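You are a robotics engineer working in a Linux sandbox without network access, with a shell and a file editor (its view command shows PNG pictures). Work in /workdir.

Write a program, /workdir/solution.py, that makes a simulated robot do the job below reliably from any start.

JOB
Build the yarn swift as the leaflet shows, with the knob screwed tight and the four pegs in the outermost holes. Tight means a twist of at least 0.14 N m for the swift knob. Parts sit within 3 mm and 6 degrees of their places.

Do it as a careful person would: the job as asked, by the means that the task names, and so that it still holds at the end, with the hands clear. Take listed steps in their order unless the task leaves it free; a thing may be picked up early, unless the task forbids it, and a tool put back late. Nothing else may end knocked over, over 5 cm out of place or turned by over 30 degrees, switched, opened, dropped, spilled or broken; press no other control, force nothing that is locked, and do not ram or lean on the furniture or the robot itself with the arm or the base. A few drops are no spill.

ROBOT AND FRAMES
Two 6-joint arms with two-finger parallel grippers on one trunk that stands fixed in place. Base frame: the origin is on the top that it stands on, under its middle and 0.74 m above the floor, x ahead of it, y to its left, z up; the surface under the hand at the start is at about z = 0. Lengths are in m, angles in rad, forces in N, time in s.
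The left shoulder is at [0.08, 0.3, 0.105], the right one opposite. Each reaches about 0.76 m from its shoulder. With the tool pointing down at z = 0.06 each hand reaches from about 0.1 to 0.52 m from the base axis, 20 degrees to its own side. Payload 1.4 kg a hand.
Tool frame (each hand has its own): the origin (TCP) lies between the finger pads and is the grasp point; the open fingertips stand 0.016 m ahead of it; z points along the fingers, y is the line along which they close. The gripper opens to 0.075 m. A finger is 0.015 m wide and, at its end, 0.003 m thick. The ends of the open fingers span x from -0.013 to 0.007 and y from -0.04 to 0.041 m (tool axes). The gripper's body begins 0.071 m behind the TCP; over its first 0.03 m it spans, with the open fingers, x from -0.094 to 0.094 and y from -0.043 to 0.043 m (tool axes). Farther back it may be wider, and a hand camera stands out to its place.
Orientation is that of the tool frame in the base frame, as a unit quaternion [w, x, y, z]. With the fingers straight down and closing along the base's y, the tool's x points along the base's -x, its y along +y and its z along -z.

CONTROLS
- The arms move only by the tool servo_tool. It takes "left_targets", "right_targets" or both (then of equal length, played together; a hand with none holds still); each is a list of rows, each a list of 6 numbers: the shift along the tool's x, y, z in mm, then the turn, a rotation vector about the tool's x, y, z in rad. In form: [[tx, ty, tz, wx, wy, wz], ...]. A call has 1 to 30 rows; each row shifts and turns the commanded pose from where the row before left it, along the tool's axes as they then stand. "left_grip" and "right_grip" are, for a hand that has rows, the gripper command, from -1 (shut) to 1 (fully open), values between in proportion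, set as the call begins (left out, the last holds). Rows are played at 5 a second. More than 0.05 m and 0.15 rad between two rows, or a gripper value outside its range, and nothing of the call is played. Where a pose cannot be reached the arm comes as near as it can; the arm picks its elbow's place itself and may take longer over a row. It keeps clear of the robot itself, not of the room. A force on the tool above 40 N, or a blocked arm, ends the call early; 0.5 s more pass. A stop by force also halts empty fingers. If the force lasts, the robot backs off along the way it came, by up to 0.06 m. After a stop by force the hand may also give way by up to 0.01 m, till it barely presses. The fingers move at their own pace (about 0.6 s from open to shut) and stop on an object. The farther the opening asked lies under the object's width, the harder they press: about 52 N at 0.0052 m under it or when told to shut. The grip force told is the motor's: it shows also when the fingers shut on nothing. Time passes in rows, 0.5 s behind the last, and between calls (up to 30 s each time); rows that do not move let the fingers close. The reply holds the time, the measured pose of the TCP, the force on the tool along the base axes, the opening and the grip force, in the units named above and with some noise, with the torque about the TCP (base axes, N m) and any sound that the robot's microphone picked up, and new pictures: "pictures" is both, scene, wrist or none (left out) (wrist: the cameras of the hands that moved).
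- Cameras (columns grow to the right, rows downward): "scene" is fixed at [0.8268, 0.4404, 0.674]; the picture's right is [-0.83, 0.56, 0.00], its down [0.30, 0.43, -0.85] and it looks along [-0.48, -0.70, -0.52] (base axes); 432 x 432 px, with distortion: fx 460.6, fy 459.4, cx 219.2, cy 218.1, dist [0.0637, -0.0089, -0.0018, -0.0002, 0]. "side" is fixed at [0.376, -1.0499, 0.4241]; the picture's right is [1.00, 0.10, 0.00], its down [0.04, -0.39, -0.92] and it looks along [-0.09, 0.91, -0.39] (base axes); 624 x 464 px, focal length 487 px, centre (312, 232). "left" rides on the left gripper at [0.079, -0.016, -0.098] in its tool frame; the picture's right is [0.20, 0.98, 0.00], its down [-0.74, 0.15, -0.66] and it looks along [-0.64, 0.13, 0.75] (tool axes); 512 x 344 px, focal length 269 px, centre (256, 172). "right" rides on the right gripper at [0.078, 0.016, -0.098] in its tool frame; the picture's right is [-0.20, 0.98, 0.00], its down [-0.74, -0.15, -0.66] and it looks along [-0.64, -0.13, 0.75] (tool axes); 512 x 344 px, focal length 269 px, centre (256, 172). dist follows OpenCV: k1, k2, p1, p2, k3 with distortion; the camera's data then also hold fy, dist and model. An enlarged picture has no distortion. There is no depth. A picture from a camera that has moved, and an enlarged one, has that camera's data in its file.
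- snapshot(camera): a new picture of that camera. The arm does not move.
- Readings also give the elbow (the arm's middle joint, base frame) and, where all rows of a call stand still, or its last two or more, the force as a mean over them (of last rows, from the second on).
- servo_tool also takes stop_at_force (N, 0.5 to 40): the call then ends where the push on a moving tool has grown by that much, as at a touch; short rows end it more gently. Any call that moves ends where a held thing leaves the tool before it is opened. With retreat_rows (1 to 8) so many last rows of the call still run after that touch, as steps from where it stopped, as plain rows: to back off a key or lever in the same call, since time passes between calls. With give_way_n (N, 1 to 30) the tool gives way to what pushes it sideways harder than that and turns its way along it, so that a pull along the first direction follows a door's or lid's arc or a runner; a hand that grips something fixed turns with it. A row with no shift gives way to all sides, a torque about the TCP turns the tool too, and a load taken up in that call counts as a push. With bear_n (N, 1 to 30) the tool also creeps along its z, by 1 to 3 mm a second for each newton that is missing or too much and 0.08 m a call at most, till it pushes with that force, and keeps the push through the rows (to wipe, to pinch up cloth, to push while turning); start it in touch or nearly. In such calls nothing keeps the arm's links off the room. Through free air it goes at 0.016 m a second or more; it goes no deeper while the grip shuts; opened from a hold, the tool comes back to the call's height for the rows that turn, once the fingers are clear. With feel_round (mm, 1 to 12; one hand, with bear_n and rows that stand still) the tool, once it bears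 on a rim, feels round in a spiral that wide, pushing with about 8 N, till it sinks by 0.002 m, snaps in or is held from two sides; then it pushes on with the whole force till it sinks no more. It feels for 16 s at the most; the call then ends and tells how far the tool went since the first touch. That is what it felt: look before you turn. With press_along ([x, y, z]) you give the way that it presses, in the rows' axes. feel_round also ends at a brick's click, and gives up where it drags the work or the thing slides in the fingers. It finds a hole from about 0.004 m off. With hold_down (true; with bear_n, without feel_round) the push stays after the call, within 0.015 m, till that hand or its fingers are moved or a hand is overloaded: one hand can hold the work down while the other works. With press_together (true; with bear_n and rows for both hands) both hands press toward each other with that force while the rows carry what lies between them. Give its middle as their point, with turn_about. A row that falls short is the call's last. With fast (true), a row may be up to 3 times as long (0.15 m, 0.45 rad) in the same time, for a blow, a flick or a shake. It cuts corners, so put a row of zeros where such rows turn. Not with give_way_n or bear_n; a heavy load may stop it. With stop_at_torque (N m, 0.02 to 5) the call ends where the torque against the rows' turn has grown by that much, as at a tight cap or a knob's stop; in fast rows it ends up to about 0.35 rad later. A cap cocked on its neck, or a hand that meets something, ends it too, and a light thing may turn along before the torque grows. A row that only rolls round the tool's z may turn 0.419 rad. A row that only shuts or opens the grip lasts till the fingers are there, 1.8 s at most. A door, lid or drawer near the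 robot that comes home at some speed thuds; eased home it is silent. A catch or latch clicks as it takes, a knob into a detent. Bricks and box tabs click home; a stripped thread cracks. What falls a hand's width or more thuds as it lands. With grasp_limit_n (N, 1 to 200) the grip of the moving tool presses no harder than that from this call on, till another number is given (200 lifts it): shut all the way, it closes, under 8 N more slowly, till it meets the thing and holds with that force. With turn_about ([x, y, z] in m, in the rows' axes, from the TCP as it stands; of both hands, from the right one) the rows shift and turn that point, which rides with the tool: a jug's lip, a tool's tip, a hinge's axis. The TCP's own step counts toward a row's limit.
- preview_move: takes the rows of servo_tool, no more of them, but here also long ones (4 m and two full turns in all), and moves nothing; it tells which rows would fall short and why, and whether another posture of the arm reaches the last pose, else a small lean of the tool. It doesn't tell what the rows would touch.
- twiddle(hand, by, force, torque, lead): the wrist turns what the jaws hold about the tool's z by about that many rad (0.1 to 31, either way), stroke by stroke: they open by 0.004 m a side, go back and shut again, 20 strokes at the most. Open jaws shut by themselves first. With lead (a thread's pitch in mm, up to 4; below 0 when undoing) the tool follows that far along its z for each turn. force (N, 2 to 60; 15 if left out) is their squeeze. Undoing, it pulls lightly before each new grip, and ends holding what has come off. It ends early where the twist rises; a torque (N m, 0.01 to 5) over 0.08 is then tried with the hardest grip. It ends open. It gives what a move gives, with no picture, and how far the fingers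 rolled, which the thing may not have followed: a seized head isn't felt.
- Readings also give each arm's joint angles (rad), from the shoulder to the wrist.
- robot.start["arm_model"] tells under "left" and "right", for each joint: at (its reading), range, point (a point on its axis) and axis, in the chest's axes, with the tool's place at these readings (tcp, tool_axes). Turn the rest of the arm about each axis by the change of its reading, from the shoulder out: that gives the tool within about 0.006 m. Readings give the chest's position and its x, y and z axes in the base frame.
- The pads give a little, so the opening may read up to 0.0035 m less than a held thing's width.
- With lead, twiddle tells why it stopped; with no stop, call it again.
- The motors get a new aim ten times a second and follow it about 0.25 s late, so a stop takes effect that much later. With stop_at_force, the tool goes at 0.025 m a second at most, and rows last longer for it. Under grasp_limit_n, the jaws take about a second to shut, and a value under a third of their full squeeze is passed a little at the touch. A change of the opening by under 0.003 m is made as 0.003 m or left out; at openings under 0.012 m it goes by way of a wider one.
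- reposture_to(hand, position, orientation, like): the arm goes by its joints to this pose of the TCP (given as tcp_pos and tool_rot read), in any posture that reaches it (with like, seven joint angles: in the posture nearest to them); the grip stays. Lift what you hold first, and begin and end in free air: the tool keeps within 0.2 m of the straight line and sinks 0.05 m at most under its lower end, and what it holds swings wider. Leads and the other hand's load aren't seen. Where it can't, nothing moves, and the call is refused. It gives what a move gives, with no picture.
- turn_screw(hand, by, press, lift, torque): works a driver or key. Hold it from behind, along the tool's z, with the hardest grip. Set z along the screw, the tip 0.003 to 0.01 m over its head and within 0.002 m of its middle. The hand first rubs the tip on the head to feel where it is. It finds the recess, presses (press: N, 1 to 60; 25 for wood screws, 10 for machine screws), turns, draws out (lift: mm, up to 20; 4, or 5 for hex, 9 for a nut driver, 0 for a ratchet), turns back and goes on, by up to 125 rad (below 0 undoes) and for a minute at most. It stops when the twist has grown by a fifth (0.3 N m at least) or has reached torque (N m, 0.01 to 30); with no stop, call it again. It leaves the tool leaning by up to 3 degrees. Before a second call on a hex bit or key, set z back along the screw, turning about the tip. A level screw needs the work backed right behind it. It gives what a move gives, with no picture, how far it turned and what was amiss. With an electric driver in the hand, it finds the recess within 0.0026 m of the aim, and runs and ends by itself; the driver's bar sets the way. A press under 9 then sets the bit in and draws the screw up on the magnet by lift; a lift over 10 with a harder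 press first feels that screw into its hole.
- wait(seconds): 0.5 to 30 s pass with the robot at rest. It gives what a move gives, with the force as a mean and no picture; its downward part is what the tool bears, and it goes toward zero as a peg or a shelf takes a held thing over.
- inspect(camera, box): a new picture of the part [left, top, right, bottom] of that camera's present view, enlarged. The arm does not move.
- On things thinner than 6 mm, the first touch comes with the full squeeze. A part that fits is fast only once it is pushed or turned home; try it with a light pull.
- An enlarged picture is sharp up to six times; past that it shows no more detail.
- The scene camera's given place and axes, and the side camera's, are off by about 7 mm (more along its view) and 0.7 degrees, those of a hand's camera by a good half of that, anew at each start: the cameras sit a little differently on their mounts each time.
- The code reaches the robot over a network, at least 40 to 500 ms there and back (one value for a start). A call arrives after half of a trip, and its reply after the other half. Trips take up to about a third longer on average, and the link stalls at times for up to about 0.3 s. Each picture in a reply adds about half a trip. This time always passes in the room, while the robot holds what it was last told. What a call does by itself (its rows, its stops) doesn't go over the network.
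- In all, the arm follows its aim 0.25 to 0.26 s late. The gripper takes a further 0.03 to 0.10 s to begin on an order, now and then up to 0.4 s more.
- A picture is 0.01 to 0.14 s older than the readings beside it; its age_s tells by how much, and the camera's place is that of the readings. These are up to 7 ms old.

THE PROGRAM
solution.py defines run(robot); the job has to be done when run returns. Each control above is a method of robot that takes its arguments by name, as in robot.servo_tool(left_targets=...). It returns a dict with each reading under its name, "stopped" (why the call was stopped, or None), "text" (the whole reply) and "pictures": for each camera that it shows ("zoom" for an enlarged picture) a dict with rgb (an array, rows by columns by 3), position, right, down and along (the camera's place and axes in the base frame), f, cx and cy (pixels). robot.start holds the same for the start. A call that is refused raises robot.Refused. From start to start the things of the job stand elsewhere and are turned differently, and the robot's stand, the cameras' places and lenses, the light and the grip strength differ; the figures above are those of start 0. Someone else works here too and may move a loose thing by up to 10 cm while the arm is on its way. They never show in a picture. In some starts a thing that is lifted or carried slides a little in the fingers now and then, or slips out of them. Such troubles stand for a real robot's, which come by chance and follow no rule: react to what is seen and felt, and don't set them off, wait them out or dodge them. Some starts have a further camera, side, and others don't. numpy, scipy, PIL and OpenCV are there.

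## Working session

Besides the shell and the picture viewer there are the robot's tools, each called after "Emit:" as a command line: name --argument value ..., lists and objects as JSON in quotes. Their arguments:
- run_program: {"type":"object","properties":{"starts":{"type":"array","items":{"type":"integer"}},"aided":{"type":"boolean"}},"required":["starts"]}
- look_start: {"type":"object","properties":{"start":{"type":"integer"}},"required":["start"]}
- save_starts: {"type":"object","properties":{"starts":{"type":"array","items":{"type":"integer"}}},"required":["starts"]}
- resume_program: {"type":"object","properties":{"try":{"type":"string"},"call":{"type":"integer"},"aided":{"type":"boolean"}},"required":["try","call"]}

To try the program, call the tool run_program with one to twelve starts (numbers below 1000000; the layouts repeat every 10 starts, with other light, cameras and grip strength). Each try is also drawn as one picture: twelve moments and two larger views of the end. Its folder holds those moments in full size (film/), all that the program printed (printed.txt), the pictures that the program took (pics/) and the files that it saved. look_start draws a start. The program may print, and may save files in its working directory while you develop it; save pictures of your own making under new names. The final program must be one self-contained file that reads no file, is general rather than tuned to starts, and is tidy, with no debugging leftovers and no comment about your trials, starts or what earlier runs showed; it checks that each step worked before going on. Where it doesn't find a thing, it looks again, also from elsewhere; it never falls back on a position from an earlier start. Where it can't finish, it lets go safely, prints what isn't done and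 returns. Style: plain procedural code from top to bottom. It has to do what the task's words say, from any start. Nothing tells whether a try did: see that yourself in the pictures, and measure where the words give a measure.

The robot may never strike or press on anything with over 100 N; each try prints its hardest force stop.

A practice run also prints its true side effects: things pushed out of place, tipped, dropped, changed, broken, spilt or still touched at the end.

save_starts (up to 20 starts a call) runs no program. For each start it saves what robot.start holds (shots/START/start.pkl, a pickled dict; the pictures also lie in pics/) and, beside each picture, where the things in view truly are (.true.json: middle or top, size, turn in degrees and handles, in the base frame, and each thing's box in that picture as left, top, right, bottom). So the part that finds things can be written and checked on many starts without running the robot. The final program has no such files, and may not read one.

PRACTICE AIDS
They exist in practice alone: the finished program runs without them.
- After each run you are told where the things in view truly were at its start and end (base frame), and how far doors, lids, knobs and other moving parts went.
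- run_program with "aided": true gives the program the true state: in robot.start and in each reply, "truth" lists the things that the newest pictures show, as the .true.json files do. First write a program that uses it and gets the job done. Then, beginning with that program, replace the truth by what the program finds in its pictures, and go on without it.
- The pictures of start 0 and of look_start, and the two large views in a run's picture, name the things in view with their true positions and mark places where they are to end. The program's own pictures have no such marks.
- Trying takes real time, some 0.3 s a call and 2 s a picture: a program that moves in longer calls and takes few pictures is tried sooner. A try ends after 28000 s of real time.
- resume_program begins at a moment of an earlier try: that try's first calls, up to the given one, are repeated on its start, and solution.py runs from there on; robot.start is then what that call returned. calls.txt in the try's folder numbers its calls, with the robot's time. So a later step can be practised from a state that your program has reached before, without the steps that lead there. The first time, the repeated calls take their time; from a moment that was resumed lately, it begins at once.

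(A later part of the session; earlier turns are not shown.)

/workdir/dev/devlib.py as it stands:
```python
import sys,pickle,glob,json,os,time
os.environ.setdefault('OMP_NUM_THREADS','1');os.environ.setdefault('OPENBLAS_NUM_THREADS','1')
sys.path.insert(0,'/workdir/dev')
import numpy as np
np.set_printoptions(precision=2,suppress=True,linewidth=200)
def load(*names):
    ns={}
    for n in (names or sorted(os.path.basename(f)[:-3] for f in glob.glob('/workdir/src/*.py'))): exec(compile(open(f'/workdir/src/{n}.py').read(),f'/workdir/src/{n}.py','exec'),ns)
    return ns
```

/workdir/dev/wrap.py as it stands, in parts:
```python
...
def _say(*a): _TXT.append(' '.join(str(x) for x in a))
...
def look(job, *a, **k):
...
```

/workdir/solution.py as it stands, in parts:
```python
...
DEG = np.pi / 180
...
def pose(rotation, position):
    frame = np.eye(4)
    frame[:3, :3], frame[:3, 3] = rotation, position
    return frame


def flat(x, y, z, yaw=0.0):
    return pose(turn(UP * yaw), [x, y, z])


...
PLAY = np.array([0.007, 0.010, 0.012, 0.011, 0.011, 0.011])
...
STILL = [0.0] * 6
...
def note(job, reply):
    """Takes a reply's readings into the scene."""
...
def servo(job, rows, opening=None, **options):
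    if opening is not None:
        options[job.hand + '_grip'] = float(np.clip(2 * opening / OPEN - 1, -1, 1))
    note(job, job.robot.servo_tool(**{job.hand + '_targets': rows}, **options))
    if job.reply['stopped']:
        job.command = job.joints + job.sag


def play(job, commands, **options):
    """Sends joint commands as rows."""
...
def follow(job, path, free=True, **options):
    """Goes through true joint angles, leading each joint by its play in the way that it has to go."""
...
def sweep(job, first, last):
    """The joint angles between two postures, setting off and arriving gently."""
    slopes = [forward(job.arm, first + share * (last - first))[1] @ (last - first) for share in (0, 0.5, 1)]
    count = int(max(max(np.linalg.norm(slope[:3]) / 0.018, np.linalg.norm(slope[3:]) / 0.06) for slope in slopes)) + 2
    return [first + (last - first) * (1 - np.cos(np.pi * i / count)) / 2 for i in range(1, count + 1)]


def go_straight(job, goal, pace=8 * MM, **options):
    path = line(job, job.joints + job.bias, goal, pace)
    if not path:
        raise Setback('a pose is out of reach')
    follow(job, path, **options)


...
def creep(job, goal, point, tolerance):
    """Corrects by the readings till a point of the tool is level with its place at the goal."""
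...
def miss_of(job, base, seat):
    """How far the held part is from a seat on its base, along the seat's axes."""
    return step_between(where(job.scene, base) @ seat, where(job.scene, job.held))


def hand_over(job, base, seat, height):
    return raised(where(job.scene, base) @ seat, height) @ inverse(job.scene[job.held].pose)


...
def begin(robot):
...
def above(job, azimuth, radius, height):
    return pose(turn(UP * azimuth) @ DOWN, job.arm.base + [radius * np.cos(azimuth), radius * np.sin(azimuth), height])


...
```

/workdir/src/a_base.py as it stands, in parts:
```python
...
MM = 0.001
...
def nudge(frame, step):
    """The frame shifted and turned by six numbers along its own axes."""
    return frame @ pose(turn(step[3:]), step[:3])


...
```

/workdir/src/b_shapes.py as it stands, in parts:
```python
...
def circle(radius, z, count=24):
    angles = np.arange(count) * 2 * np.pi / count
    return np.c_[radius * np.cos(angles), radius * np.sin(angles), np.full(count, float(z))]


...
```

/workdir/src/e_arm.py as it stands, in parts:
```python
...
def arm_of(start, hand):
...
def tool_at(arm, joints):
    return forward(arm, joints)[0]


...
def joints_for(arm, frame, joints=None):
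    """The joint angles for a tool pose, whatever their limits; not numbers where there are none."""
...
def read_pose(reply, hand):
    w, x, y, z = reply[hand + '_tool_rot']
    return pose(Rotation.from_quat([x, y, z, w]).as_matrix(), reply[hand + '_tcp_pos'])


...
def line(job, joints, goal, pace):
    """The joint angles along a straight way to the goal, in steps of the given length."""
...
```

View /tmp/o.png

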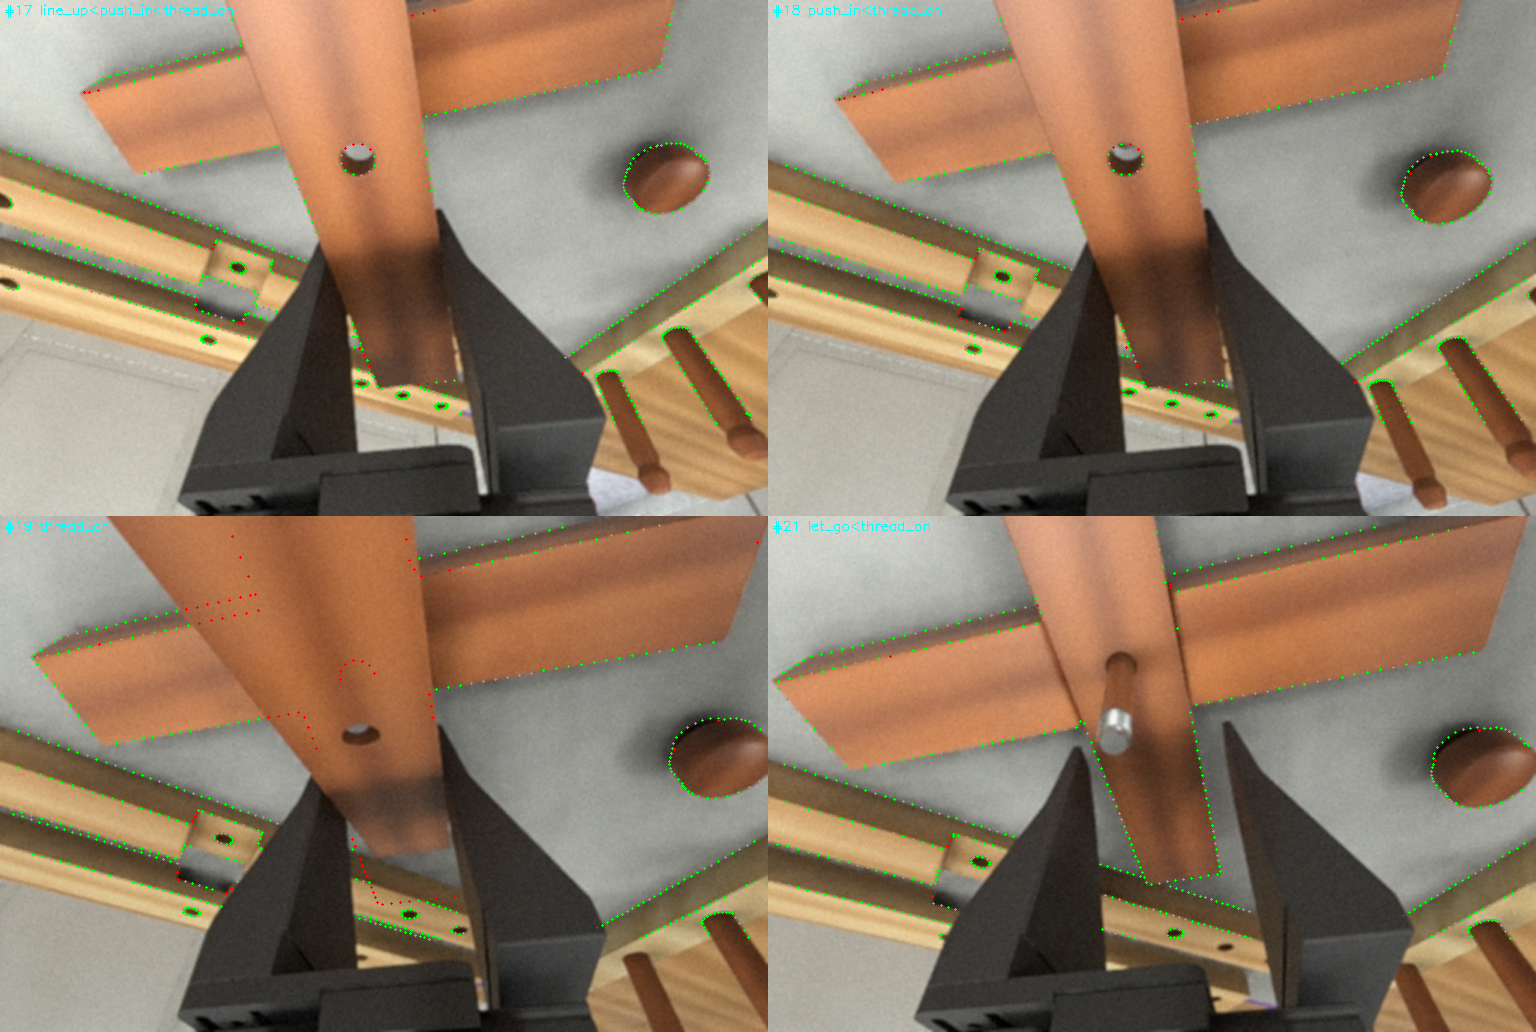

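```bash
cd /workdir && cat > dev/jt.py <<'EOF'
import sys, pickle, numpy as np
sys.path.insert(0,'/workdir/dev')
from devlib import load
G=load(); globals().update(G)
np.set_printoptions(precision=1, suppress=True, linewidth=220, sign=' ', floatmode='fixed')
st, LOG, calls = pickle.load(open(sys.argv[1] + '/log.pkl', 'rb'))
arm = arm_of(st, 'right')
known = {L['call']: L for L in LOG}
a, b = int(sys.argv[2]), int(sys.argv[3])
cmd = known[a]['command']; q = known[a]['joints']
for n in range(a+1, b+1):
    name, k, out = calls[n-1]
    T = tool_at(arm, cmd)
    for r in k['right_targets']: T = nudge(T, np.array(r) * np.repeat([MM, 1], 3))
    c2 = joints_for(arm, T, cmd)
    q2 = joints_for(arm, read_pose(out, 'right'), q)
    f=lambda v: ' '.join('%6.1f' % x for x in v*1000)
    print(n, '%2d' % len(k['right_targets']), 'dc', f(c2-cmd), '| dq', f(q2-q), '| c-q', f(c2-q2), '|', 'sag '+f(known[n]['sag']) if n in known else '')
    cmd, q = c2, q2
EOF
python dev/jt.py runs/009_start0 135 183
```

```text
136  2 dc   17.2   36.5   35.1  -39.7   -1.5   32.6 | dq   13.0   19.3   39.6  -40.7   -1.3    4.3 | c-q   14.2   -4.1   -6.4   13.0  -11.1   20.4 | 
137  1 dc    4.2    7.2  -27.2   23.9   -0.2    8.4 | dq   10.4   10.8   -1.7    5.5    0.9   16.9 | c-q    8.0   -7.7  -31.9   31.4  -12.2   11.9 | 
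138  1 dc  -16.8  -23.6   -2.8  -22.0   -1.1  -26.2 | dq   -4.8   -2.3   -6.4   -3.5   -0.8   -2.3 | c-q   -4.0  -29.0  -28.3   12.9  -12.5  -12.0 | 
139  1 dc   -1.4   -1.3   25.4   22.0   -0.3   -6.1 | dq   -2.6    1.3   -0.9    3.2   -2.5   -5.2 | c-q   -2.7  -31.6   -2.0   31.6  -10.3  -12.9 | 
140  1 dc   14.7   -2.6    4.5  -22.0   22.5   -1.0 | dq    6.1   -2.6    8.2   -7.2    4.1   -9.2 | c-q    5.9  -31.5   -5.7   16.9    8.1   -4.6 | 
141  1 dc    0.0    0.0    0.0    0.0    0.0    0.0 | dq   -0.4   -0.9    0.9   -2.0    0.2   -0.4 | c-q    6.3  -30.7   -6.6   18.9    7.9   -4.2 | sag    3.7  -20.7  -16.2   22.1   -1.0    0.1
142  1 dc  -15.7   23.7  -28.6   23.8    2.6   24.1 | dq   -4.5    0.7   -0.5    8.1    3.2    3.7 | c-q   -4.9   -7.7  -34.7   34.6    7.3   16.2 | 
143  1 dc   -1.6    3.0   -6.4    1.6  -22.0    5.1 | dq   -1.7    3.4  -10.5    7.3    0.1    9.9 | c-q   -4.8   -8.1  -30.6   28.9  -14.8   11.5 | 
144  1 dc    1.7   -5.7   27.2  -22.8   -2.8  -24.6 | dq   -0.7    2.9   -2.8   -4.5   -3.6   -2.5 | c-q   -2.4  -16.6   -0.5   10.6  -14.0  -10.5 | 
145  1 dc   12.1  -15.3    6.9   -1.3   12.7   -2.2 | dq    3.0   -0.0   10.2   -6.3   -0.4   -5.9 | c-q    6.7  -31.8   -3.8   15.6   -0.9   -6.9 | 
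146  1 dc  -13.4   -3.2  -27.4   22.6   10.4   23.1 | dq   -2.5   -6.1    1.5    3.0    4.2    3.8 | c-q   -4.2  -28.9  -32.7   35.2    5.3   12.4 | 
147  1 dc    0.0    0.0    0.0    0.0    0.0    0.0 | dq   -0.2   -1.5   -0.5    4.0   -0.2    1.7 | c-q   -4.1  -27.5  -32.2   31.2    5.5   10.7 | sag    2.6  -20.2  -18.3   23.2   -2.7    1.6
148  1 dc   -4.6   19.8   -4.1    4.1  -21.5   -7.1 | dq   -1.7    2.0   -5.3    5.1   -2.2   -1.7 | c-q   -6.9   -9.7  -31.0   30.2  -13.8    5.3 | 
149  1 dc   -2.5    0.6   20.2  -22.0   -0.1    8.5 | dq   -5.8   -0.4    1.4   -5.3   -1.6    1.3 | c-q   -3.7   -8.7  -12.2   13.5  -12.3   12.5 | 
150  1 dc   15.3    0.9   -2.5   21.8   22.1   -1.4 | dq    5.7    1.7   -1.2    5.9    3.5   -0.5 | c-q    5.8   -9.5  -13.5   29.4    6.3   11.6 | 
151  1 dc  -14.0  -11.8    7.9  -21.8  -22.0    1.4 | dq   -5.5   -1.8    1.1   -5.6   -1.5    2.5 | c-q   -2.6  -19.5   -6.8   13.2  -14.2   10.5 | 
152  1 dc   14.0   11.2   -1.9   16.2   -0.5  -22.0 | dq    6.0    2.1   -1.2    3.1   -0.3   -2.0 | c-q    5.4  -10.4   -7.5   26.3  -14.4   -9.5 | 
153  1 dc    0.0    0.0    0.0    0.0    0.0    0.0 | dq   -0.1   -0.4    0.3    0.0   -0.0   -0.1 | c-q    5.5  -10.0   -7.8   26.3  -14.4   -9.3 | sag    1.3  -19.3  -18.6   23.2   -3.2    1.5
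154  1 dc    6.9    4.4  -10.3  -15.2   -2.6   -0.4 | dq    2.1    4.8   -0.5   -2.5   -2.2   -5.0 | c-q   10.3  -10.5  -17.6   13.6  -14.8   -4.8 | 
155  1 dc    2.0  -18.5   -1.8   22.0   -0.4   22.0 | dq    2.8   -3.3    1.6    3.5   -2.1    1.0 | c-q    9.4  -25.7  -20.9   32.1  -13.0   16.2 | 
156  1 dc  -13.5   18.5  -11.4  -22.0   22.3    3.7 | dq   -7.7    3.3   -4.3   -2.8    2.3    1.2 | c-q    3.6  -10.5  -28.0   12.9    6.9   18.7 | 
157  1 dc   12.6  -18.8   24.0   11.4   -9.4    2.5 | dq    6.6   -1.3   -0.3   -0.3   -1.7   10.2 | c-q    9.6  -28.0   -3.8   24.6   -0.8   10.9 | 
158  1 dc    0.2    2.4    2.9   10.6    9.4  -24.1 | dq    0.4   -0.8    3.9    3.0    1.4   -7.6 | c-q    9.4  -24.8   -4.8   32.3    7.3   -5.6 | 
159  1 dc    0.0    0.0    0.0    0.0    0.0    0.0 | dq   -0.2    0.1   -0.3    4.1   -0.4   -0.9 | c-q    9.6  -24.8   -4.5   28.1    7.7   -4.7 | sag    2.5  -19.3  -17.0   23.2   -3.5    5.4
160  1 dc  -12.9    4.0  -26.3  -19.9    1.6   -1.3 | dq   -4.7    0.4   -1.0   -5.3    2.5   -0.3 | c-q    1.4  -21.3  -29.8   13.6    6.7   -5.7 | 
161  1 dc   12.0   -2.4   -0.8   22.0  -15.9   -0.2 | dq    5.3    0.6   -1.4    2.9   -0.1    1.7 | c-q    8.1  -24.3  -29.3   32.6   -9.1   -7.6 | 
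162  1 dc    0.0    0.0    0.0    0.0    0.0    0.0 | dq   -1.3   -2.2    1.2   -1.3   -1.8   -1.3 | c-q    9.3  -22.1  -30.5   34.0   -7.3   -6.3 | sag    2.5  -19.3  -17.4   23.2   -3.5    4.4
163  1 dc   -0.9   14.1    7.1  -24.4   -8.3   13.6 | dq    1.5    4.4   -1.8   -2.6    0.0    1.5 | c-q    6.9  -12.4  -21.7   12.2  -15.6    5.9 | 
164  1 dc  -13.0  -20.0   18.4   -0.0   -1.1   -9.6 | dq   -4.8    0.6   -0.5   -0.2   -0.1   -1.1 | c-q   -1.3  -33.0   -2.7   12.3  -16.7   -2.7 | 
165  1 dc   14.0   -3.7    2.7    1.9   -1.1    7.9 | dq    4.3   -2.0    0.7   -3.4   -7.5    2.5 | c-q    8.4  -34.7   -0.8   17.6  -10.3    2.7 | 
166  1 dc  -14.0   -1.7    2.0   20.1   22.8  -11.3 | dq   -4.8   -9.3    7.5    6.1    3.6   -2.2 | c-q   -0.8  -27.1   -6.3   31.7    9.0   -6.4 | 
167  1 dc   14.0   21.8  -25.7  -22.0    2.9    2.8 | dq    6.6    3.3   -1.1   -5.9    2.4    1.2 | c-q    6.7   -8.7  -30.8   15.6    9.4   -4.9 | 
168  1 dc    0.0    0.0    0.0    0.0    0.0    0.0 | dq   -0.1    0.1   -0.4   -1.7    0.2    0.7 | c-q    6.8   -8.8  -30.5   17.3    9.2   -5.5 | sag    2.5  -20.8  -16.6   23.2   -2.5    4.4
169  1 dc  -12.2    7.6   -5.5   19.5    3.2   -1.4 | dq   -5.6    2.9   -2.1    3.5    3.5   -1.9 | c-q    0.2   -4.0  -33.8   33.3    8.9   -5.0 | 
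170  1 dc   14.0    4.7   -3.4  -13.6   -5.0   22.0 | dq    4.3   10.4   -9.1    0.7   -0.1    0.7 | c-q    9.9   -9.7  -28.1   18.9    4.0   16.3 | 
171  1 dc    0.4  -23.4   26.6   -8.4   -2.8    0.9 | dq    3.7   -0.1   -1.3   -2.4    0.5    8.1 | c-q    6.7  -33.0   -0.2   12.9    0.7    9.1 | 
172  1 dc  -14.2   -5.5    7.0   12.4  -10.6  -22.5 | dq   -4.5   -5.7    9.1    0.4   -0.5   -2.6 | c-q   -3.0  -32.8   -2.4   24.9   -9.4  -10.7 | 
173  1 dc    0.0    0.0    0.0    0.0    0.0    0.0 | dq   -0.4   -0.5    0.4    0.0   -0.0   -2.2 | c-q   -2.7  -32.3   -2.8   24.9   -9.4   -8.5 | sag    2.7  -21.5  -15.1   23.2   -2.3    2.6
174  1 dc   -6.6   -1.0  -27.5   13.8   -5.3   -4.3 | dq   -5.6    0.8   -1.2   10.2   -1.0   -1.8 | c-q   -3.7  -34.1  -29.1   28.5  -13.7  -11.0 | 
175  1 dc   10.4   -1.8   -2.1  -22.0   -0.4   -2.5 | dq    5.4   -2.4   -2.2   -5.6   -1.0   -2.8 | c-q    1.3  -33.6  -29.0   12.1  -13.1  -10.6 | 
176  1 dc  -10.4    8.9    1.5   -0.1   10.0    6.0 | dq   -4.0    1.2   -1.3   -3.8    2.3   -2.2 | c-q   -5.1  -25.8  -26.2   15.7   -5.4   -2.4 | 
177  1 dc   -0.8   -8.0   22.1   22.1   -9.8   16.8 | dq   -0.3   -3.0    2.0    4.8   -2.3    2.4 | c-q   -5.6  -30.8   -6.2   33.0  -12.9   12.1 | 
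178  1 dc   -0.5   20.0  -10.6  -18.0   10.3    0.2 | dq   -1.2    0.1    0.8   -2.9    0.2    0.6 | c-q   -4.8  -10.9  -17.6   17.9   -2.7   11.8 | 
179  1 dc    0.0    0.0    0.0    0.0    0.0    0.0 | dq    0.1   -0.6    0.6   -2.0    0.2    0.1 | c-q   -4.9  -10.3  -18.3   20.0   -2.9   11.6 | sag    1.9  -22.1  -16.6   23.1   -2.5    1.0
180  5 dc   -0.8    8.8   45.9  -47.5   -1.8    0.6 | dq    0.0    6.2   29.6  -35.5    2.0    4.5 | c-q   -5.8   -7.6   -2.0    8.0   -6.7    7.8 | 
181  1 dc    0.0    0.0    0.0    0.0    0.0    0.0 | dq   -0.3    0.5   -0.4   -0.1   -0.0   -0.3 | c-q   -5.5   -8.1   -1.5    8.0   -6.7    8.0 | sag    1.9  -22.1  -16.6   23.1   -2.5    1.0
182  8 dc   -1.0   24.7   77.1 -100.1   -8.7  -22.8 | dq   -6.0   26.9   76.9  -98.8   -8.7  -13.0 | c-q   -0.5  -10.3   -1.3    6.8   -6.7   -1.8 | 
183  1 dc    0.0    0.0    0.0    0.0    0.0    0.0 | dq   -0.3    0.6   -0.1   -0.5   -0.0   -0.3 | c-q   -0.2  -10.9   -1.2    7.3   -6.7   -1.5 | sag    1.9  -22.1  -16.6   23.1   -2.5    1.0
```

```bash
cd /workdir && cat > dev/exp1.py <<'EOF'

import pickle
def run(robot):
    job = begin(robot)
    home = joints_for(job.arm, above(job, 0.1, 0.21, 0.13))
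    follow(job, sweep(job, job.joints, home))
    base = job.command.copy()
    data = {'A': [], 'B': [], 'C': [], 'D': []}
    sg = np.array([1, 1, -1, 1, 1, 1])
    for v in list(range(0, 30, 2)) + list(range(30, -30, -2)) + list(range(-30, 31, 2)):
        play(job, [base + sg * v * 0.001]); data['A'].append((job.command, job.joints, job.reply['clock']))
    rng = np.random.default_rng(0)
    for i in range(12):
        t = base + rng.normal(0, 0.006, 6)
        play(job, [t + sg * PLAY * a * s for a, s in zip(np.repeat([2.0, 1.7, 1.45, 1.25, 1.1, 0.9, 0.7, 0.5, 0.3], 2), [1, 1, -1, -1] * 5)] + [t])
        data['B'].append((job.command, job.joints, job.reply['clock']))
    for i in range(12):
        t = base + rng.normal(0, 0.006, 6)
        play(job, [t + sg * PLAY * a * s for a, s in zip(np.linspace(3, 0.2, 16), [1, -1] * 8)] + [t])
        data['C'].append((job.command, job.joints, job.reply['clock']))
    for i in range(12):
        t = base + rng.normal(0, 0.006, 6)
        play(job, [t + sg * a for a in [0.02, 0.04, 0.04, 0.03, 0.02, 0.01, 0.005, 0]])
        q1 = job.joints
        play(job, [t])
        data['D'].append((job.command, q1, job.joints))
    pickle.dump(data, open('exp.pkl', 'wb'))
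EOF
cat src/*.py dev/exp1.py > solution.py
```

```text
(no output)
```

Emit:
run_program --starts '[0]' --aided true

```text
start 0: the program ran to its end; ended at 211 s after 125 calls; force stops 0; side effects: none; picture: runs/010_start0/film.png
truly, at the start (base frame, m): swift foot middle [0.233, -0.35, 0.038], turned 90.0 degrees; cross foot middle [0.258, -0.59, 0.018], turned -180.0 degrees; nylon spacer middle [0.178, -0.515, 0.014], turned -90.0 degrees; swift arm middle [0.363, -0.335, 0.017], turned 90.0 degrees; swift arm middle [0.426, -0.335, 0.017], turned 90.0 degrees; yarn peg middle [0.388, -0.075, 0.056], turned -90.0 degrees; yarn peg middle [0.333, -0.075, 0.056], turned -90.0 degrees; yarn peg middle [0.278, -0.075, 0.056], turned -90.0 degrees; yarn peg middle [0.223, -0.075, 0.056], turned -90.0 degrees; swift knob middle [0.208, -0.175, 0.02], turned -90.0 degrees; swift parts board middle [0.288, -0.35, 0.013], turned 90.0 degrees
truly, at the end (base frame, m): swift foot middle [0.233, -0.35, 0.038], turned 90.0 degrees; cross foot middle [0.258, -0.59, 0.018], turned -180.0 degrees; nylon spacer middle [0.178, -0.515, 0.014], turned -90.0 degrees; swift arm middle [0.363, -0.335, 0.017], turned 90.0 degrees; swift arm middle [0.426, -0.335, 0.017], turned 90.0 degrees; yarn peg middle [0.388, -0.075, 0.056], turned -90.0 degrees; yarn peg middle [0.333, -0.075, 0.056], turned -90.0 degrees; yarn peg middle [0.278, -0.075, 0.056], turned -90.0 degrees; yarn peg middle [0.223, -0.075, 0.056], turned -90.0 degrees; swift knob middle [0.208, -0.175, 0.02], turned -90.0 degrees; swift parts board middle [0.288, -0.35, 0.013], turned 90.0 degrees; yarn swift leaflet middle [-0.141, -0.308, 0.133], turned 95.0 degrees
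```

```bash
cd /workdir && cat dev/plot.py | head -40; cat > dev/e1.py <<'EOF'
import pickle, numpy as np, sys, cv2
sys.path.insert(0,'dev')
np.set_printoptions(precision=1, suppress=True, linewidth=200)
d=pickle.load(open('runs/010_start0/exp.pkl','rb'))
C=np.array([a[0] for a in d['A']])*1000; Q=np.array([a[1] for a in d['A']])*1000
ims=[]
for j in range(6):
    im=np.full((400,500,3),255,np.uint8)
    c=C[:,j]-C[0,j]; q=Q[:,j]-C[0,j]; q0=(q.max()+q.min())/2
    for g in range(-30,31,10):
        cv2.line(im,(250+g*7,0),(250+g*7,400),(220,220,220)); cv2.line(im,(0,200-g*7),(500,200-g*7),(220,220,220))
    P=np.c_[250+c*7,200-(q-q0)*7].astype(int)
    for i,(a,b) in enumerate(zip(P,P[1:])):
        col=(255,0,0) if i<15 else (0,0,255) if i<45 else (0,150,0)
        cv2.line(im,tuple(a.tolist()),tuple(b.tolist()),col); cv2.circle(im,tuple(b.tolist()),2,col,-1)
    cv2.putText(im,f'joint {j} mid {q0:.1f}',(5,15),0,.5,(0,0,0)); ims.append(im)
cv2.imwrite('/tmp/o.png',np.vstack([np.hstack(ims[:3]),np.hstack(ims[3:])]))
for k in 'BCD':
    E=np.array([a[0]-a[1] for a in d[k]])*1000; print(k,'mean',E.mean(0),'sd',E.std(0))
E=np.array([a[0]-a[2] for a in d['D']])*1000; print('D2 mean',E.mean(0),'sd',E.std(0))
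EOF
python dev/e1.py
```

```text
import numpy as np,cv2
def plot(series,w=460,h=300,title='',dots=False):
    im=np.full((h,w,3),255,np.uint8)
    X=np.concatenate([s[0] for s in series]);Y=np.concatenate([s[1] for s in series])
    x0,x1,y0,y1=X.min(),X.max()+1e-12,Y.min(),Y.max()+1e-12
    cols=[(200,0,0),(0,0,220),(0,150,0),(0,150,220),(150,0,150),(100,100,100),(200,200,0),(0,0,0)]
    f=lambda x,y:(int(10+(x-x0)/(x1-x0)*(w-20)),int(h-20-(y-y0)/(y1-y0)*(h-45)))
    if y0<0<y1: cv2.line(im,f(x0,0),f(x1,0),(200,200,200))
    for k,(x,y) in enumerate(series):
        pts=[f(a,b) for a,b in zip(x,y)]
        if not dots: cv2.polylines(im,[np.array(pts)],False,cols[k%8],1,cv2.LINE_AA)
        for p in pts: cv2.circle(im,p,1+dots,cols[k%8],-1)
    cv2.putText(im,f'{title} y {y0:.4g}..{y1:.4g} x {x0:.3g}..{x1:.3g}',(5,15),0,0.45,(0,0,0),1)
    return im
def grid(ims,c): 
    ims=ims+[ims[0]*0]*((-len(ims))%c)
    return np.vstack([np.hstack(ims[i:i+c]) for i in range(0,len(ims),c)])
B mean [-5.3 -6.1  0.5  0.9  0.1 -5.8] sd [1.5 1.8 2.5 1.9 1.4 2.3]
C mean [-4.2 -6.4  2.2  0.7  0.7 -5.8] sd [1.6 2.4 2.7 1.4 0.7 2. ]
D mean [-10.6 -19.6  14.7  -7.5  -9.3 -15.4] sd [2.4 2.5 2.1 2.2 1.9 3.2]
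D2 mean [ -9.9 -18.3  13.9  -6.   -7.9 -13.6] sd [2.3 2.9 2.3 1.8 2.3 3.6]
```

View /tmp/o.png

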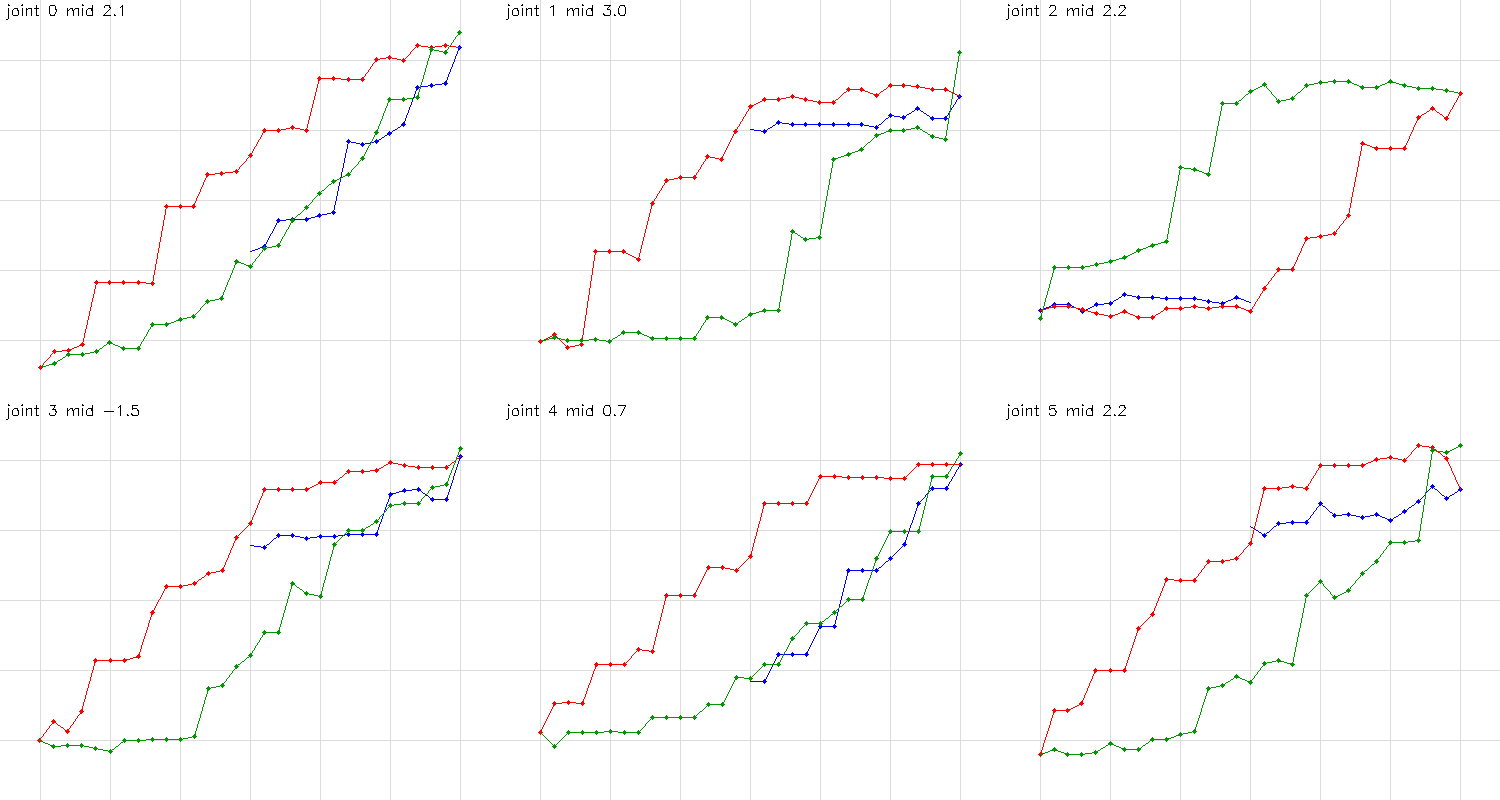

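```bash
cd /workdir && cat > dev/restore.py <<'EOF'

def restore(robot, folder, call):
    import pickle
    start, LOG, calls = pickle.load(open('/workdir/runs/' + folder + '/log.pkl', 'rb'))
    L = [L for L in LOG if L['call'] == call][-1]
    job = SimpleNamespace(robot=robot, hand='right', arm=arm_of(start, 'right'), scene=L['scene'], bias=L['bias'], sag=L['sag'], held=L['held'], command=L['command'])
    for k, v in L.get('extra', {}).items(): setattr(job, k, v)
    note(job, robot.start)
    return job
EOF
cat > dev/exp2.py <<'EOF'

def run(robot):
    job = restore(robot, '009_start0', 179)
    base, seat = 'foot', flat(0, 0, 32 * MM)
    if abs(miss_of(job, base, seat)[5]) > 1: seat = seat @ flat(0, 0, 0, np.pi)
    mouth = 28.5 * MM
    for r, a in [(0.8, 0), (0.8, 90), (1.2, 180), (1.2, 270), (1.6, 0), (1.6, 90), (2, 180), (2, 270), (2.5, 0), (2.5, 90), (3, 180), (3, 270)]:
        s = seat @ flat(r * MM * np.cos(a * DEG), r * MM * np.sin(a * DEG), 0)
        creep(job, hand_over(job, base, s, mouth + 2 * MM), job.scene[job.held].pose[:3, 3], 0.5 * MM)
        look(job)
        go_straight(job, hand_over(job, base, s, mouth - 5 * MM), 1.5 * MM, free=False)
        look(job)
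        go_straight(job, hand_over(job, base, s, mouth + 3 * MM), 3 * MM, free=False)
EOF
cat src/*.py dev/restore.py dev/exp2.py dev/wrap.py > solution.py; head -5 runs/009_start0/calls.txt; sed -n '178,182p' runs/009_start0/calls.txt | cut -c1-150
```

```text
1 5.1 s servo_tool
2 6.0 s servo_tool
3 8.9 s servo_tool
4 9.8 s servo_tool
5 12.9 s servo_tool
178 248.9 s servo_tool
179 249.7 s servo_tool
180 251.6 s servo_tool
181 252.5 s servo_tool
182 255.0 s servo_tool
```

Emit:
resume_program --try "009_start0" --call 179 --aided true

```text
start 0: the program ran to its end; ended at 343 s after 88 calls; force stops 1, the hardest at 40 N; side effects: sw arm low is still touched; picture: runs/011_start0/film.png
truly, at the start (base frame, m): swift foot middle [0.233, -0.35, 0.038], turned 90.0 degrees; cross foot middle [0.258, -0.59, 0.018], turned -180.0 degrees; nylon spacer middle [0.178, -0.515, 0.014], turned -90.0 degrees; swift arm middle [0.363, -0.335, 0.017], turned 90.0 degrees; swift arm middle [0.426, -0.335, 0.017], turned 90.0 degrees; yarn peg middle [0.388, -0.075, 0.056], turned -90.0 degrees; yarn peg middle [0.333, -0.075, 0.056], turned -90.0 degrees; yarn peg middle [0.278, -0.075, 0.056], turned -90.0 degrees; yarn peg middle [0.223, -0.075, 0.056], turned -90.0 degrees; swift knob middle [0.208, -0.175, 0.02], turned -90.0 degrees; swift parts board middle [0.288, -0.35, 0.013], turned 90.0 degrees
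truly, at the end (base frame, m): swift foot middle [0.233, -0.319, 0.038], turned 130.0 degrees; cross foot middle [0.233, -0.32, 0.018], turned -139.0 degrees; nylon spacer middle [0.234, -0.319, 0.034], turned -80.0 degrees; swift arm middle [0.232, -0.321, 0.078], turned 130.0 degrees; swift arm middle [0.426, -0.335, 0.017], turned 90.0 degrees; yarn peg middle [0.388, -0.075, 0.056], turned -90.0 degrees; yarn peg middle [0.333, -0.075, 0.056], turned -90.0 degrees; yarn peg middle [0.278, -0.075, 0.056], turned -90.0 degrees; yarn peg middle [0.223, -0.075, 0.056], turned -90.0 degrees; swift knob middle [0.208, -0.175, 0.02], turned -90.0 degrees; swift parts board middle [0.288, -0.35, 0.013], turned 90.0 degrees; yarn swift leaflet middle [-0.141, -0.308, 0.133], turned 95.0 degrees; red napkin middle [0.155, -0.774, 0.022], its own corners [[0.244, -0.859, 0.019], [0.245, -0.694, 0.004], [0.076, -0.693, 0.031], [0.08, -0.859, 0.039]], 42% lying open
```

```bash
cd /workdir && grep -v TEXT runs/011_start0/log.txt | cut -c1-150; python dev/ov.py runs/011_start0 /tmp/o.png 3 200,100,330,230 1 3 5 7 9 11 13 15 17 19 21 23
```

```text
#0 c2  [lower arm] w29.6 F[-3.  2. -4.] [ 1.01  0.59 30.71  0.15 -0.19 -0.01] {'lower arm': (203, 0.58)}
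#1 c4  [lower arm] w29.6 F[ 2. -1.  7.] [ 2.55  1.3  29.4   0.47 -0.27 -0.33] {'lower arm': (203, 0.58)}
#2 c11  [lower arm] w29.6 F[-3.  1. -2.] [ 1.53 -0.14 29.64  0.08 -0.31  0.09] {'lower arm': (203, 0.59)}
#3 c13  [lower arm] w29.6 F[ 0. -3.  8.] [ 2.3   1.04 29.33  0.38 -0.45  0.  ] 
#4 c19  [lower arm] w29.6 F[-3.  1. -3.] [-1.13  0.77 29.99  0.14 -0.04  0.17] 
#5 c21  [lower arm] w29.6 F[2. 0. 6.] [ 0.58  0.82 29.21  0.32 -0.33 -0.17] 
#6 c28  [lower arm] w29.6 F[ 3. -0.  0.] [ 1.45 -1.22 29.51 -0.07 -0.23 -0.15] {'lower arm': (203, 0.59)}
#7 c30  [lower arm] w29.6 F[ 1. -2.  6.] [ 1.75 -0.96 29.25  0.2  -0.29  0.24] 
#8 c35  [lower arm] w29.6 F[ 3. -1.  0.] [ 2.21  1.34 29.68  0.19 -0.02  0.16] 
#9 c37  [lower arm] w29.6 F[ 3. -2.  8.] [ 2.2   1.3  29.26  0.37 -0.29  0.09] {'lower arm': (203, 0.58)}
#10 c40  [lower arm] w29.6 F[-3. -0. -4.] [ 1.21  1.54 30.42 -0.2  -0.18 -0.41] {'lower arm': (203, 0.59)}
#11 c42  [lower arm] w29.6 F[ 2. -2.  7.] [ 2.8   3.16 29.27  0.29 -0.68  0.07] 
#12 c49  [lower arm] w29.6 F[-4. -0. -4.] [-2.06  1.22 30.55  0.02  0.15  0.32] 
#13 c51  [lower arm] w29.6 F[ 4. -1.  5.] [-1.45  1.62 29.2   0.13 -0.05  0.11] {'upper arm': (32, 0.52)}
#14 c55  [lower arm] w29.6 F[ 2. -0. -1.] [ 0.29 -2.44 30.59 -0.1   0.05 -0.01] {'lower arm': (203, 0.57)}
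#15 c57  [lower arm] w29.6 F[-0. -1.  0.] [ 0.09 -0.93 23.98  0.25 -0.04 -0.18] 
#16 c64  [lower arm] w29.6 F[ 3. -2.  1.] [ 2.39  0.93 29.27  0.19 -0.16  0.18] 
#17 c66  [lower arm] w29.6 F[ 1. -1.  7.] [ 2.28  0.92 29.27  0.17 -0.11  0.13] 
#18 c70  [lower arm] w29.6 F[ 3. -3.  1.] [ 1.27  1.17 29.18 -0.48 -0.07 -0.46] 
#19 c72  [lower arm] w29.6 F[ 4. -2.  6.] [ 1.    1.43 29.24  0.05 -0.38  0.13] {'lower arm': (203, 0.59)}
#20 c76  [lower arm] w29.6 F[4. 0. 0.] [-3.06  2.08 29.84  0.57 -0.41  0.13] 
#21 c78  [lower arm] w29.6 F[2. 1. 6.] [-3.06  1.89 29.25  0.92 -0.19 -0.3 ] 
#22 c85  [lower arm] w29.6 F[-2.  3. -2.] [ 1.18 -3.72 29.78 -0.04 -0.17 -0.05] {'lower arm': (203, 0.55)}
#23 c87  [lower arm] w29.6 F[-0. -2.  7.] [ 1.71 -3.3  29.16  0.07 -0.36  0.07] {'lower arm': (203, 0.55)}
```

View /tmp/o.png

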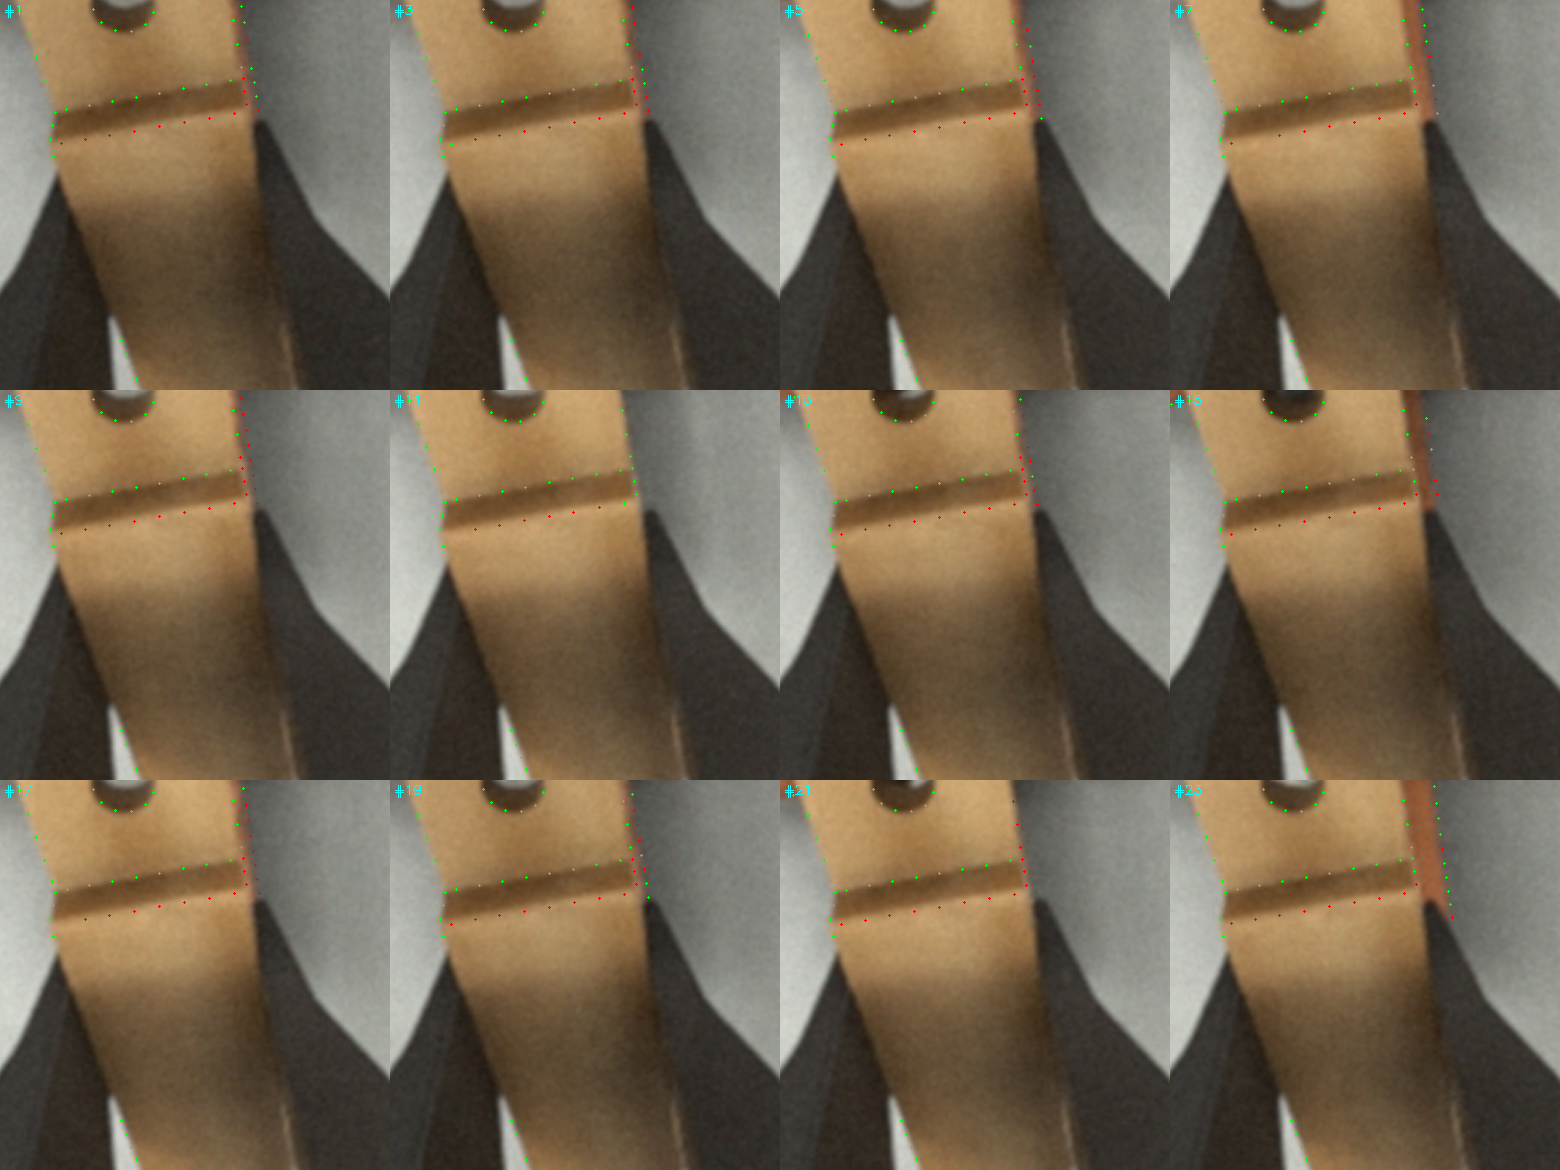

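```bash
cd /workdir && cat > dev/exp2.py <<'EOF'

def run(robot):
    job = restore(robot, '009_start0', 179)
    base, seat = 'foot', flat(0, 0, 32 * MM)
    if abs(miss_of(job, base, seat)[5]) > 1: seat = seat @ flat(0, 0, 0, np.pi)
    mouth = 29.25 * MM
    for i, (r, a) in enumerate([(1.5, 0), (1.5, 90), (2, 180), (2, 270), (1, 45)] * 2):
        s = seat @ flat(r * MM * np.cos(a * DEG), r * MM * np.sin(a * DEG), 0)
        creep(job, hand_over(job, base, s, mouth + 2.5 * MM), job.scene[job.held].pose[:3, 3], 0.8 * MM)
        look(job)
        if i < 5:
            go_straight(job, hand_over(job, base, s, mouth - 3 * MM), 1.5 * MM, free=False)
            look(job)
            for k in range(3):
                path = [joints_for(job.arm, hand_over(job, base, seat @ flat(q * np.cos(t), q * np.sin(t), 0), mouth - 4 * MM), job.joints)
                        for t, q in zip(np.arange(24) * np.pi / 4 + k, np.linspace(2.0, 0.3, 24) * MM)]
                follow(job, path, free=False)
                look(job)
                if miss_of(job, base, seat)[2] < mouth - 2 * MM: break
        else:
            t = job.reply['clock']
            servo(job, [STILL] * 3, bear_n=4, feel_round=3)
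            _say('took', job.reply['clock'] - t)
            job.command = job.joints + job.sag
            look(job)
            go_straight(job, hand_over(job, base, seat, mouth - 3 * MM), 4 * MM)
        go_straight(job, hand_over(job, base, seat, mouth + 5 * MM), 3 * MM)
EOF
cat src/*.py dev/restore.py dev/exp2.py dev/wrap.py > solution.py
```

```text
(no output)
```

Emit:
resume_program --try "009_start0" --call 179 --aided true

```text
start 0: the program ran to its end; ended at 479 s after 100 calls; force stops 0; side effects: sw arm low is still touched; picture: runs/012_start0/film.png
truly, at the start (base frame, m): swift foot middle [0.233, -0.35, 0.038], turned 90.0 degrees; cross foot middle [0.258, -0.59, 0.018], turned -180.0 degrees; nylon spacer middle [0.178, -0.515, 0.014], turned -90.0 degrees; swift arm middle [0.363, -0.335, 0.017], turned 90.0 degrees; swift arm middle [0.426, -0.335, 0.017], turned 90.0 degrees; yarn peg middle [0.388, -0.075, 0.056], turned -90.0 degrees; yarn peg middle [0.333, -0.075, 0.056], turned -90.0 degrees; yarn peg middle [0.278, -0.075, 0.056], turned -90.0 degrees; yarn peg middle [0.223, -0.075, 0.056], turned -90.0 degrees; swift knob middle [0.208, -0.175, 0.02], turned -90.0 degrees; swift parts board middle [0.288, -0.35, 0.013], turned 90.0 degrees
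truly, at the end (base frame, m): swift foot middle [0.233, -0.319, 0.038], turned 130.0 degrees; cross foot middle [0.233, -0.319, 0.018], turned -139.0 degrees; nylon spacer middle [0.234, -0.319, 0.034], turned -80.0 degrees; swift arm middle [0.231, -0.316, 0.08], turned 129.0 degrees; swift arm middle [0.426, -0.335, 0.017], turned 90.0 degrees; yarn peg middle [0.388, -0.075, 0.056], turned -90.0 degrees; yarn peg middle [0.333, -0.075, 0.056], turned -90.0 degrees; yarn peg middle [0.278, -0.075, 0.056], turned -90.0 degrees; yarn peg middle [0.223, -0.075, 0.056], turned -90.0 degrees; swift knob middle [0.208, -0.175, 0.02], turned -90.0 degrees; swift parts board middle [0.288, -0.35, 0.013], turned 90.0 degrees; yarn swift leaflet middle [-0.141, -0.308, 0.133], turned 95.0 degrees; red napkin middle [0.155, -0.774, 0.022], its own corners [[0.244, -0.859, 0.019], [0.245, -0.694, 0.004], [0.076, -0.693, 0.031], [0.08, -0.859, 0.039]], 42% lying open
```

```bash
cd /workdir && cut -c1-330 runs/012_start0/log.txt | sed "s/{'lower arm': (20., 0.5.)}//"
```

```text
#0 c4  [lower arm] w29.6 F[ 3. -1. -0.] [ 1.99 -0.17 31.84 -0.06  0.14  0.01] 
#1 c6  [lower arm] w29.6 F[ 3. -2.  2.] [ 1.85 -0.07 29.33  0.13 -0.22 -0.04] {'lower arm': (203, 0.6)}
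#2 c8  [lower arm] w29.6 F[-2.  0.  0.] [ 1.34  0.19 29.25  0.44 -0.51  0.29] 
#3 c10  [lower arm] w29.6 F[-3.  1. -4.] [ 0.4  -1.17 25.7  -0.1   0.12  0.15] 
#4 c15  [lower arm] w29.6 F[-3. -1. -2.] [ 0.2   2.16 31.88  0.02 -0.17 -0.17] 
#5 c17  [lower arm] w29.6 F[0. 0. 3.] [ 1.63  3.02 29.19  0.32 -0.48 -0.14] 
#6 c19  [lower arm] w29.6 F[-3.  2.  0.] [ 1.23  3.01 29.34  0.66 -0.49 -0.32] 
#7 c21  [lower arm] w29.6 F[-2.  1. -0.] [ 0.26  2.35 29.39  0.58 -0.36 -0.42] 
#8 c23  [lower arm] w29.6 F[ 1. -1.  1.] [ 0.2   2.07 29.22  0.29 -0.28 -0.3 ] 
#9 c27  [lower arm] w29.6 F[3. 0. 0.] [-1.67  1.04 30.42  0.18 -0.2   0.43] 
#10 c29  [lower arm] w29.6 F[2. 0. 4.] [-1.75  1.28 29.37  0.22 -0.11  0.35] 
#11 c31  [lower arm] w29.6 F[-3.  1.  0.] [-1.87  1.16 29.38  0.59  0.2  -0.09] 
#12 c33  [lower arm] w29.6 F[-2.  1. -3.] [ 0.02 -0.83 25.16 -0.43 -0.33  0.17] 
#13 c39  [lower arm] w29.6 F[-3.  2. -3.] [ 0.01 -1.91 31.76  0.06 -0.09  0.19] 
#14 c41  [lower arm] w29.6 F[ 0.  1. -0.] [ 0.2  -1.19 26.09  0.2  -0.25  0.13] 
#15 c43  [lower arm] w29.6 F[-4.  2. -4.] [ 0.55 -0.06 24.34 -0.11 -0.18  0.01] 
#16 c47  [lower arm] w29.6 F[-0.  0.  0.] [ 1.22  0.35 32.08 -0.09 -0.19 -0.02] 
#17 c49  [lower arm] w29.6 F[-0. -0.  1.] [ 0.33  0.33 26.28 -0.35  0.43 -0.14] 
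#18 c51  [lower arm] w29.6 F[-2.  2. -4.] [-1.2   0.08 23.99  0.07  0.29  0.03] 
#19 c57  [lower arm] w29.6 F[ 2.  0. -1.] [ 2.05  0.41 31.1   0.47  0.02  0.31] 
   TEXT servo_tool ['the right tool went since the first touch: [0.0002, 0.0001, -0.0013]']
took 18.100000000000023
#20 c59  [lower arm] w29.6 F[-2.  2.  4.] [ 4.16  2.12 29.24  2.44  1.47  0.95] 
#21 c67  [lower arm] w29.6 F[-1.  1. -3.] [ 2.99  0.49 30.16 -0.   -0.23  0.08] 
   TEXT servo_tool ['the right tool went since the first touch: [-0.0002, -0.0002, -0.002]']
took 18.299999999999955
#22 c69  [lower arm] w29.6 F[-1. -1.  6.] [ 4.84  2.89 28.88  2.21  2.19 -1.34] {'lower arm': (202, 0.6)}
#23 c76  [lower arm] w29.6 F[ 0. -2. -4.] [ 0.17  0.03 30.72 -0.02  1.39  0.38] 
   TEXT servo_tool ['the right tool went since the first touch: [0.0002, 0.0001, -0.0009]']
took 18.19999999999999
#24 c78  [lower arm] w29.6 F[-4.  0.  4.] [ 1.45  1.62 27.53  1.62  2.72  0.29] 
#25 c86  [lower arm] w29.6 F[ 1. -1. -3.] [ 2.7  -2.86 30.74 -0.14 -0.54 -0.32] 
   TEXT servo_tool ['the right tool went since the first touch: [0.0, -0.0007, -0.0012]']
took 18.30000000000001
#26 c88  [lower arm] w29.6 F[ 3. -2.  8.] [ 3.31 -2.73 27.4   2.15  0.89  0.98] 
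#27 c96  [lower arm] w29.6 F[-2.  3. -3.] [ 2.53  1.49 30.59 -0.13 -2.1   0.53] {'lower arm': (200, 0.39)}
   TEXT servo_tool ['the right tool went since the first touch: [0.0002, 0.0001, -0.0009]']
took 18.600000000000023
#28 c98  [lower arm] w29.6 F[-3. -1.  4.] [ 6.22  2.92 24.22  0.95 -1.43  1.08] {'lower arm': (200, 0.4), 'spacer': (14, 0.48)}
```

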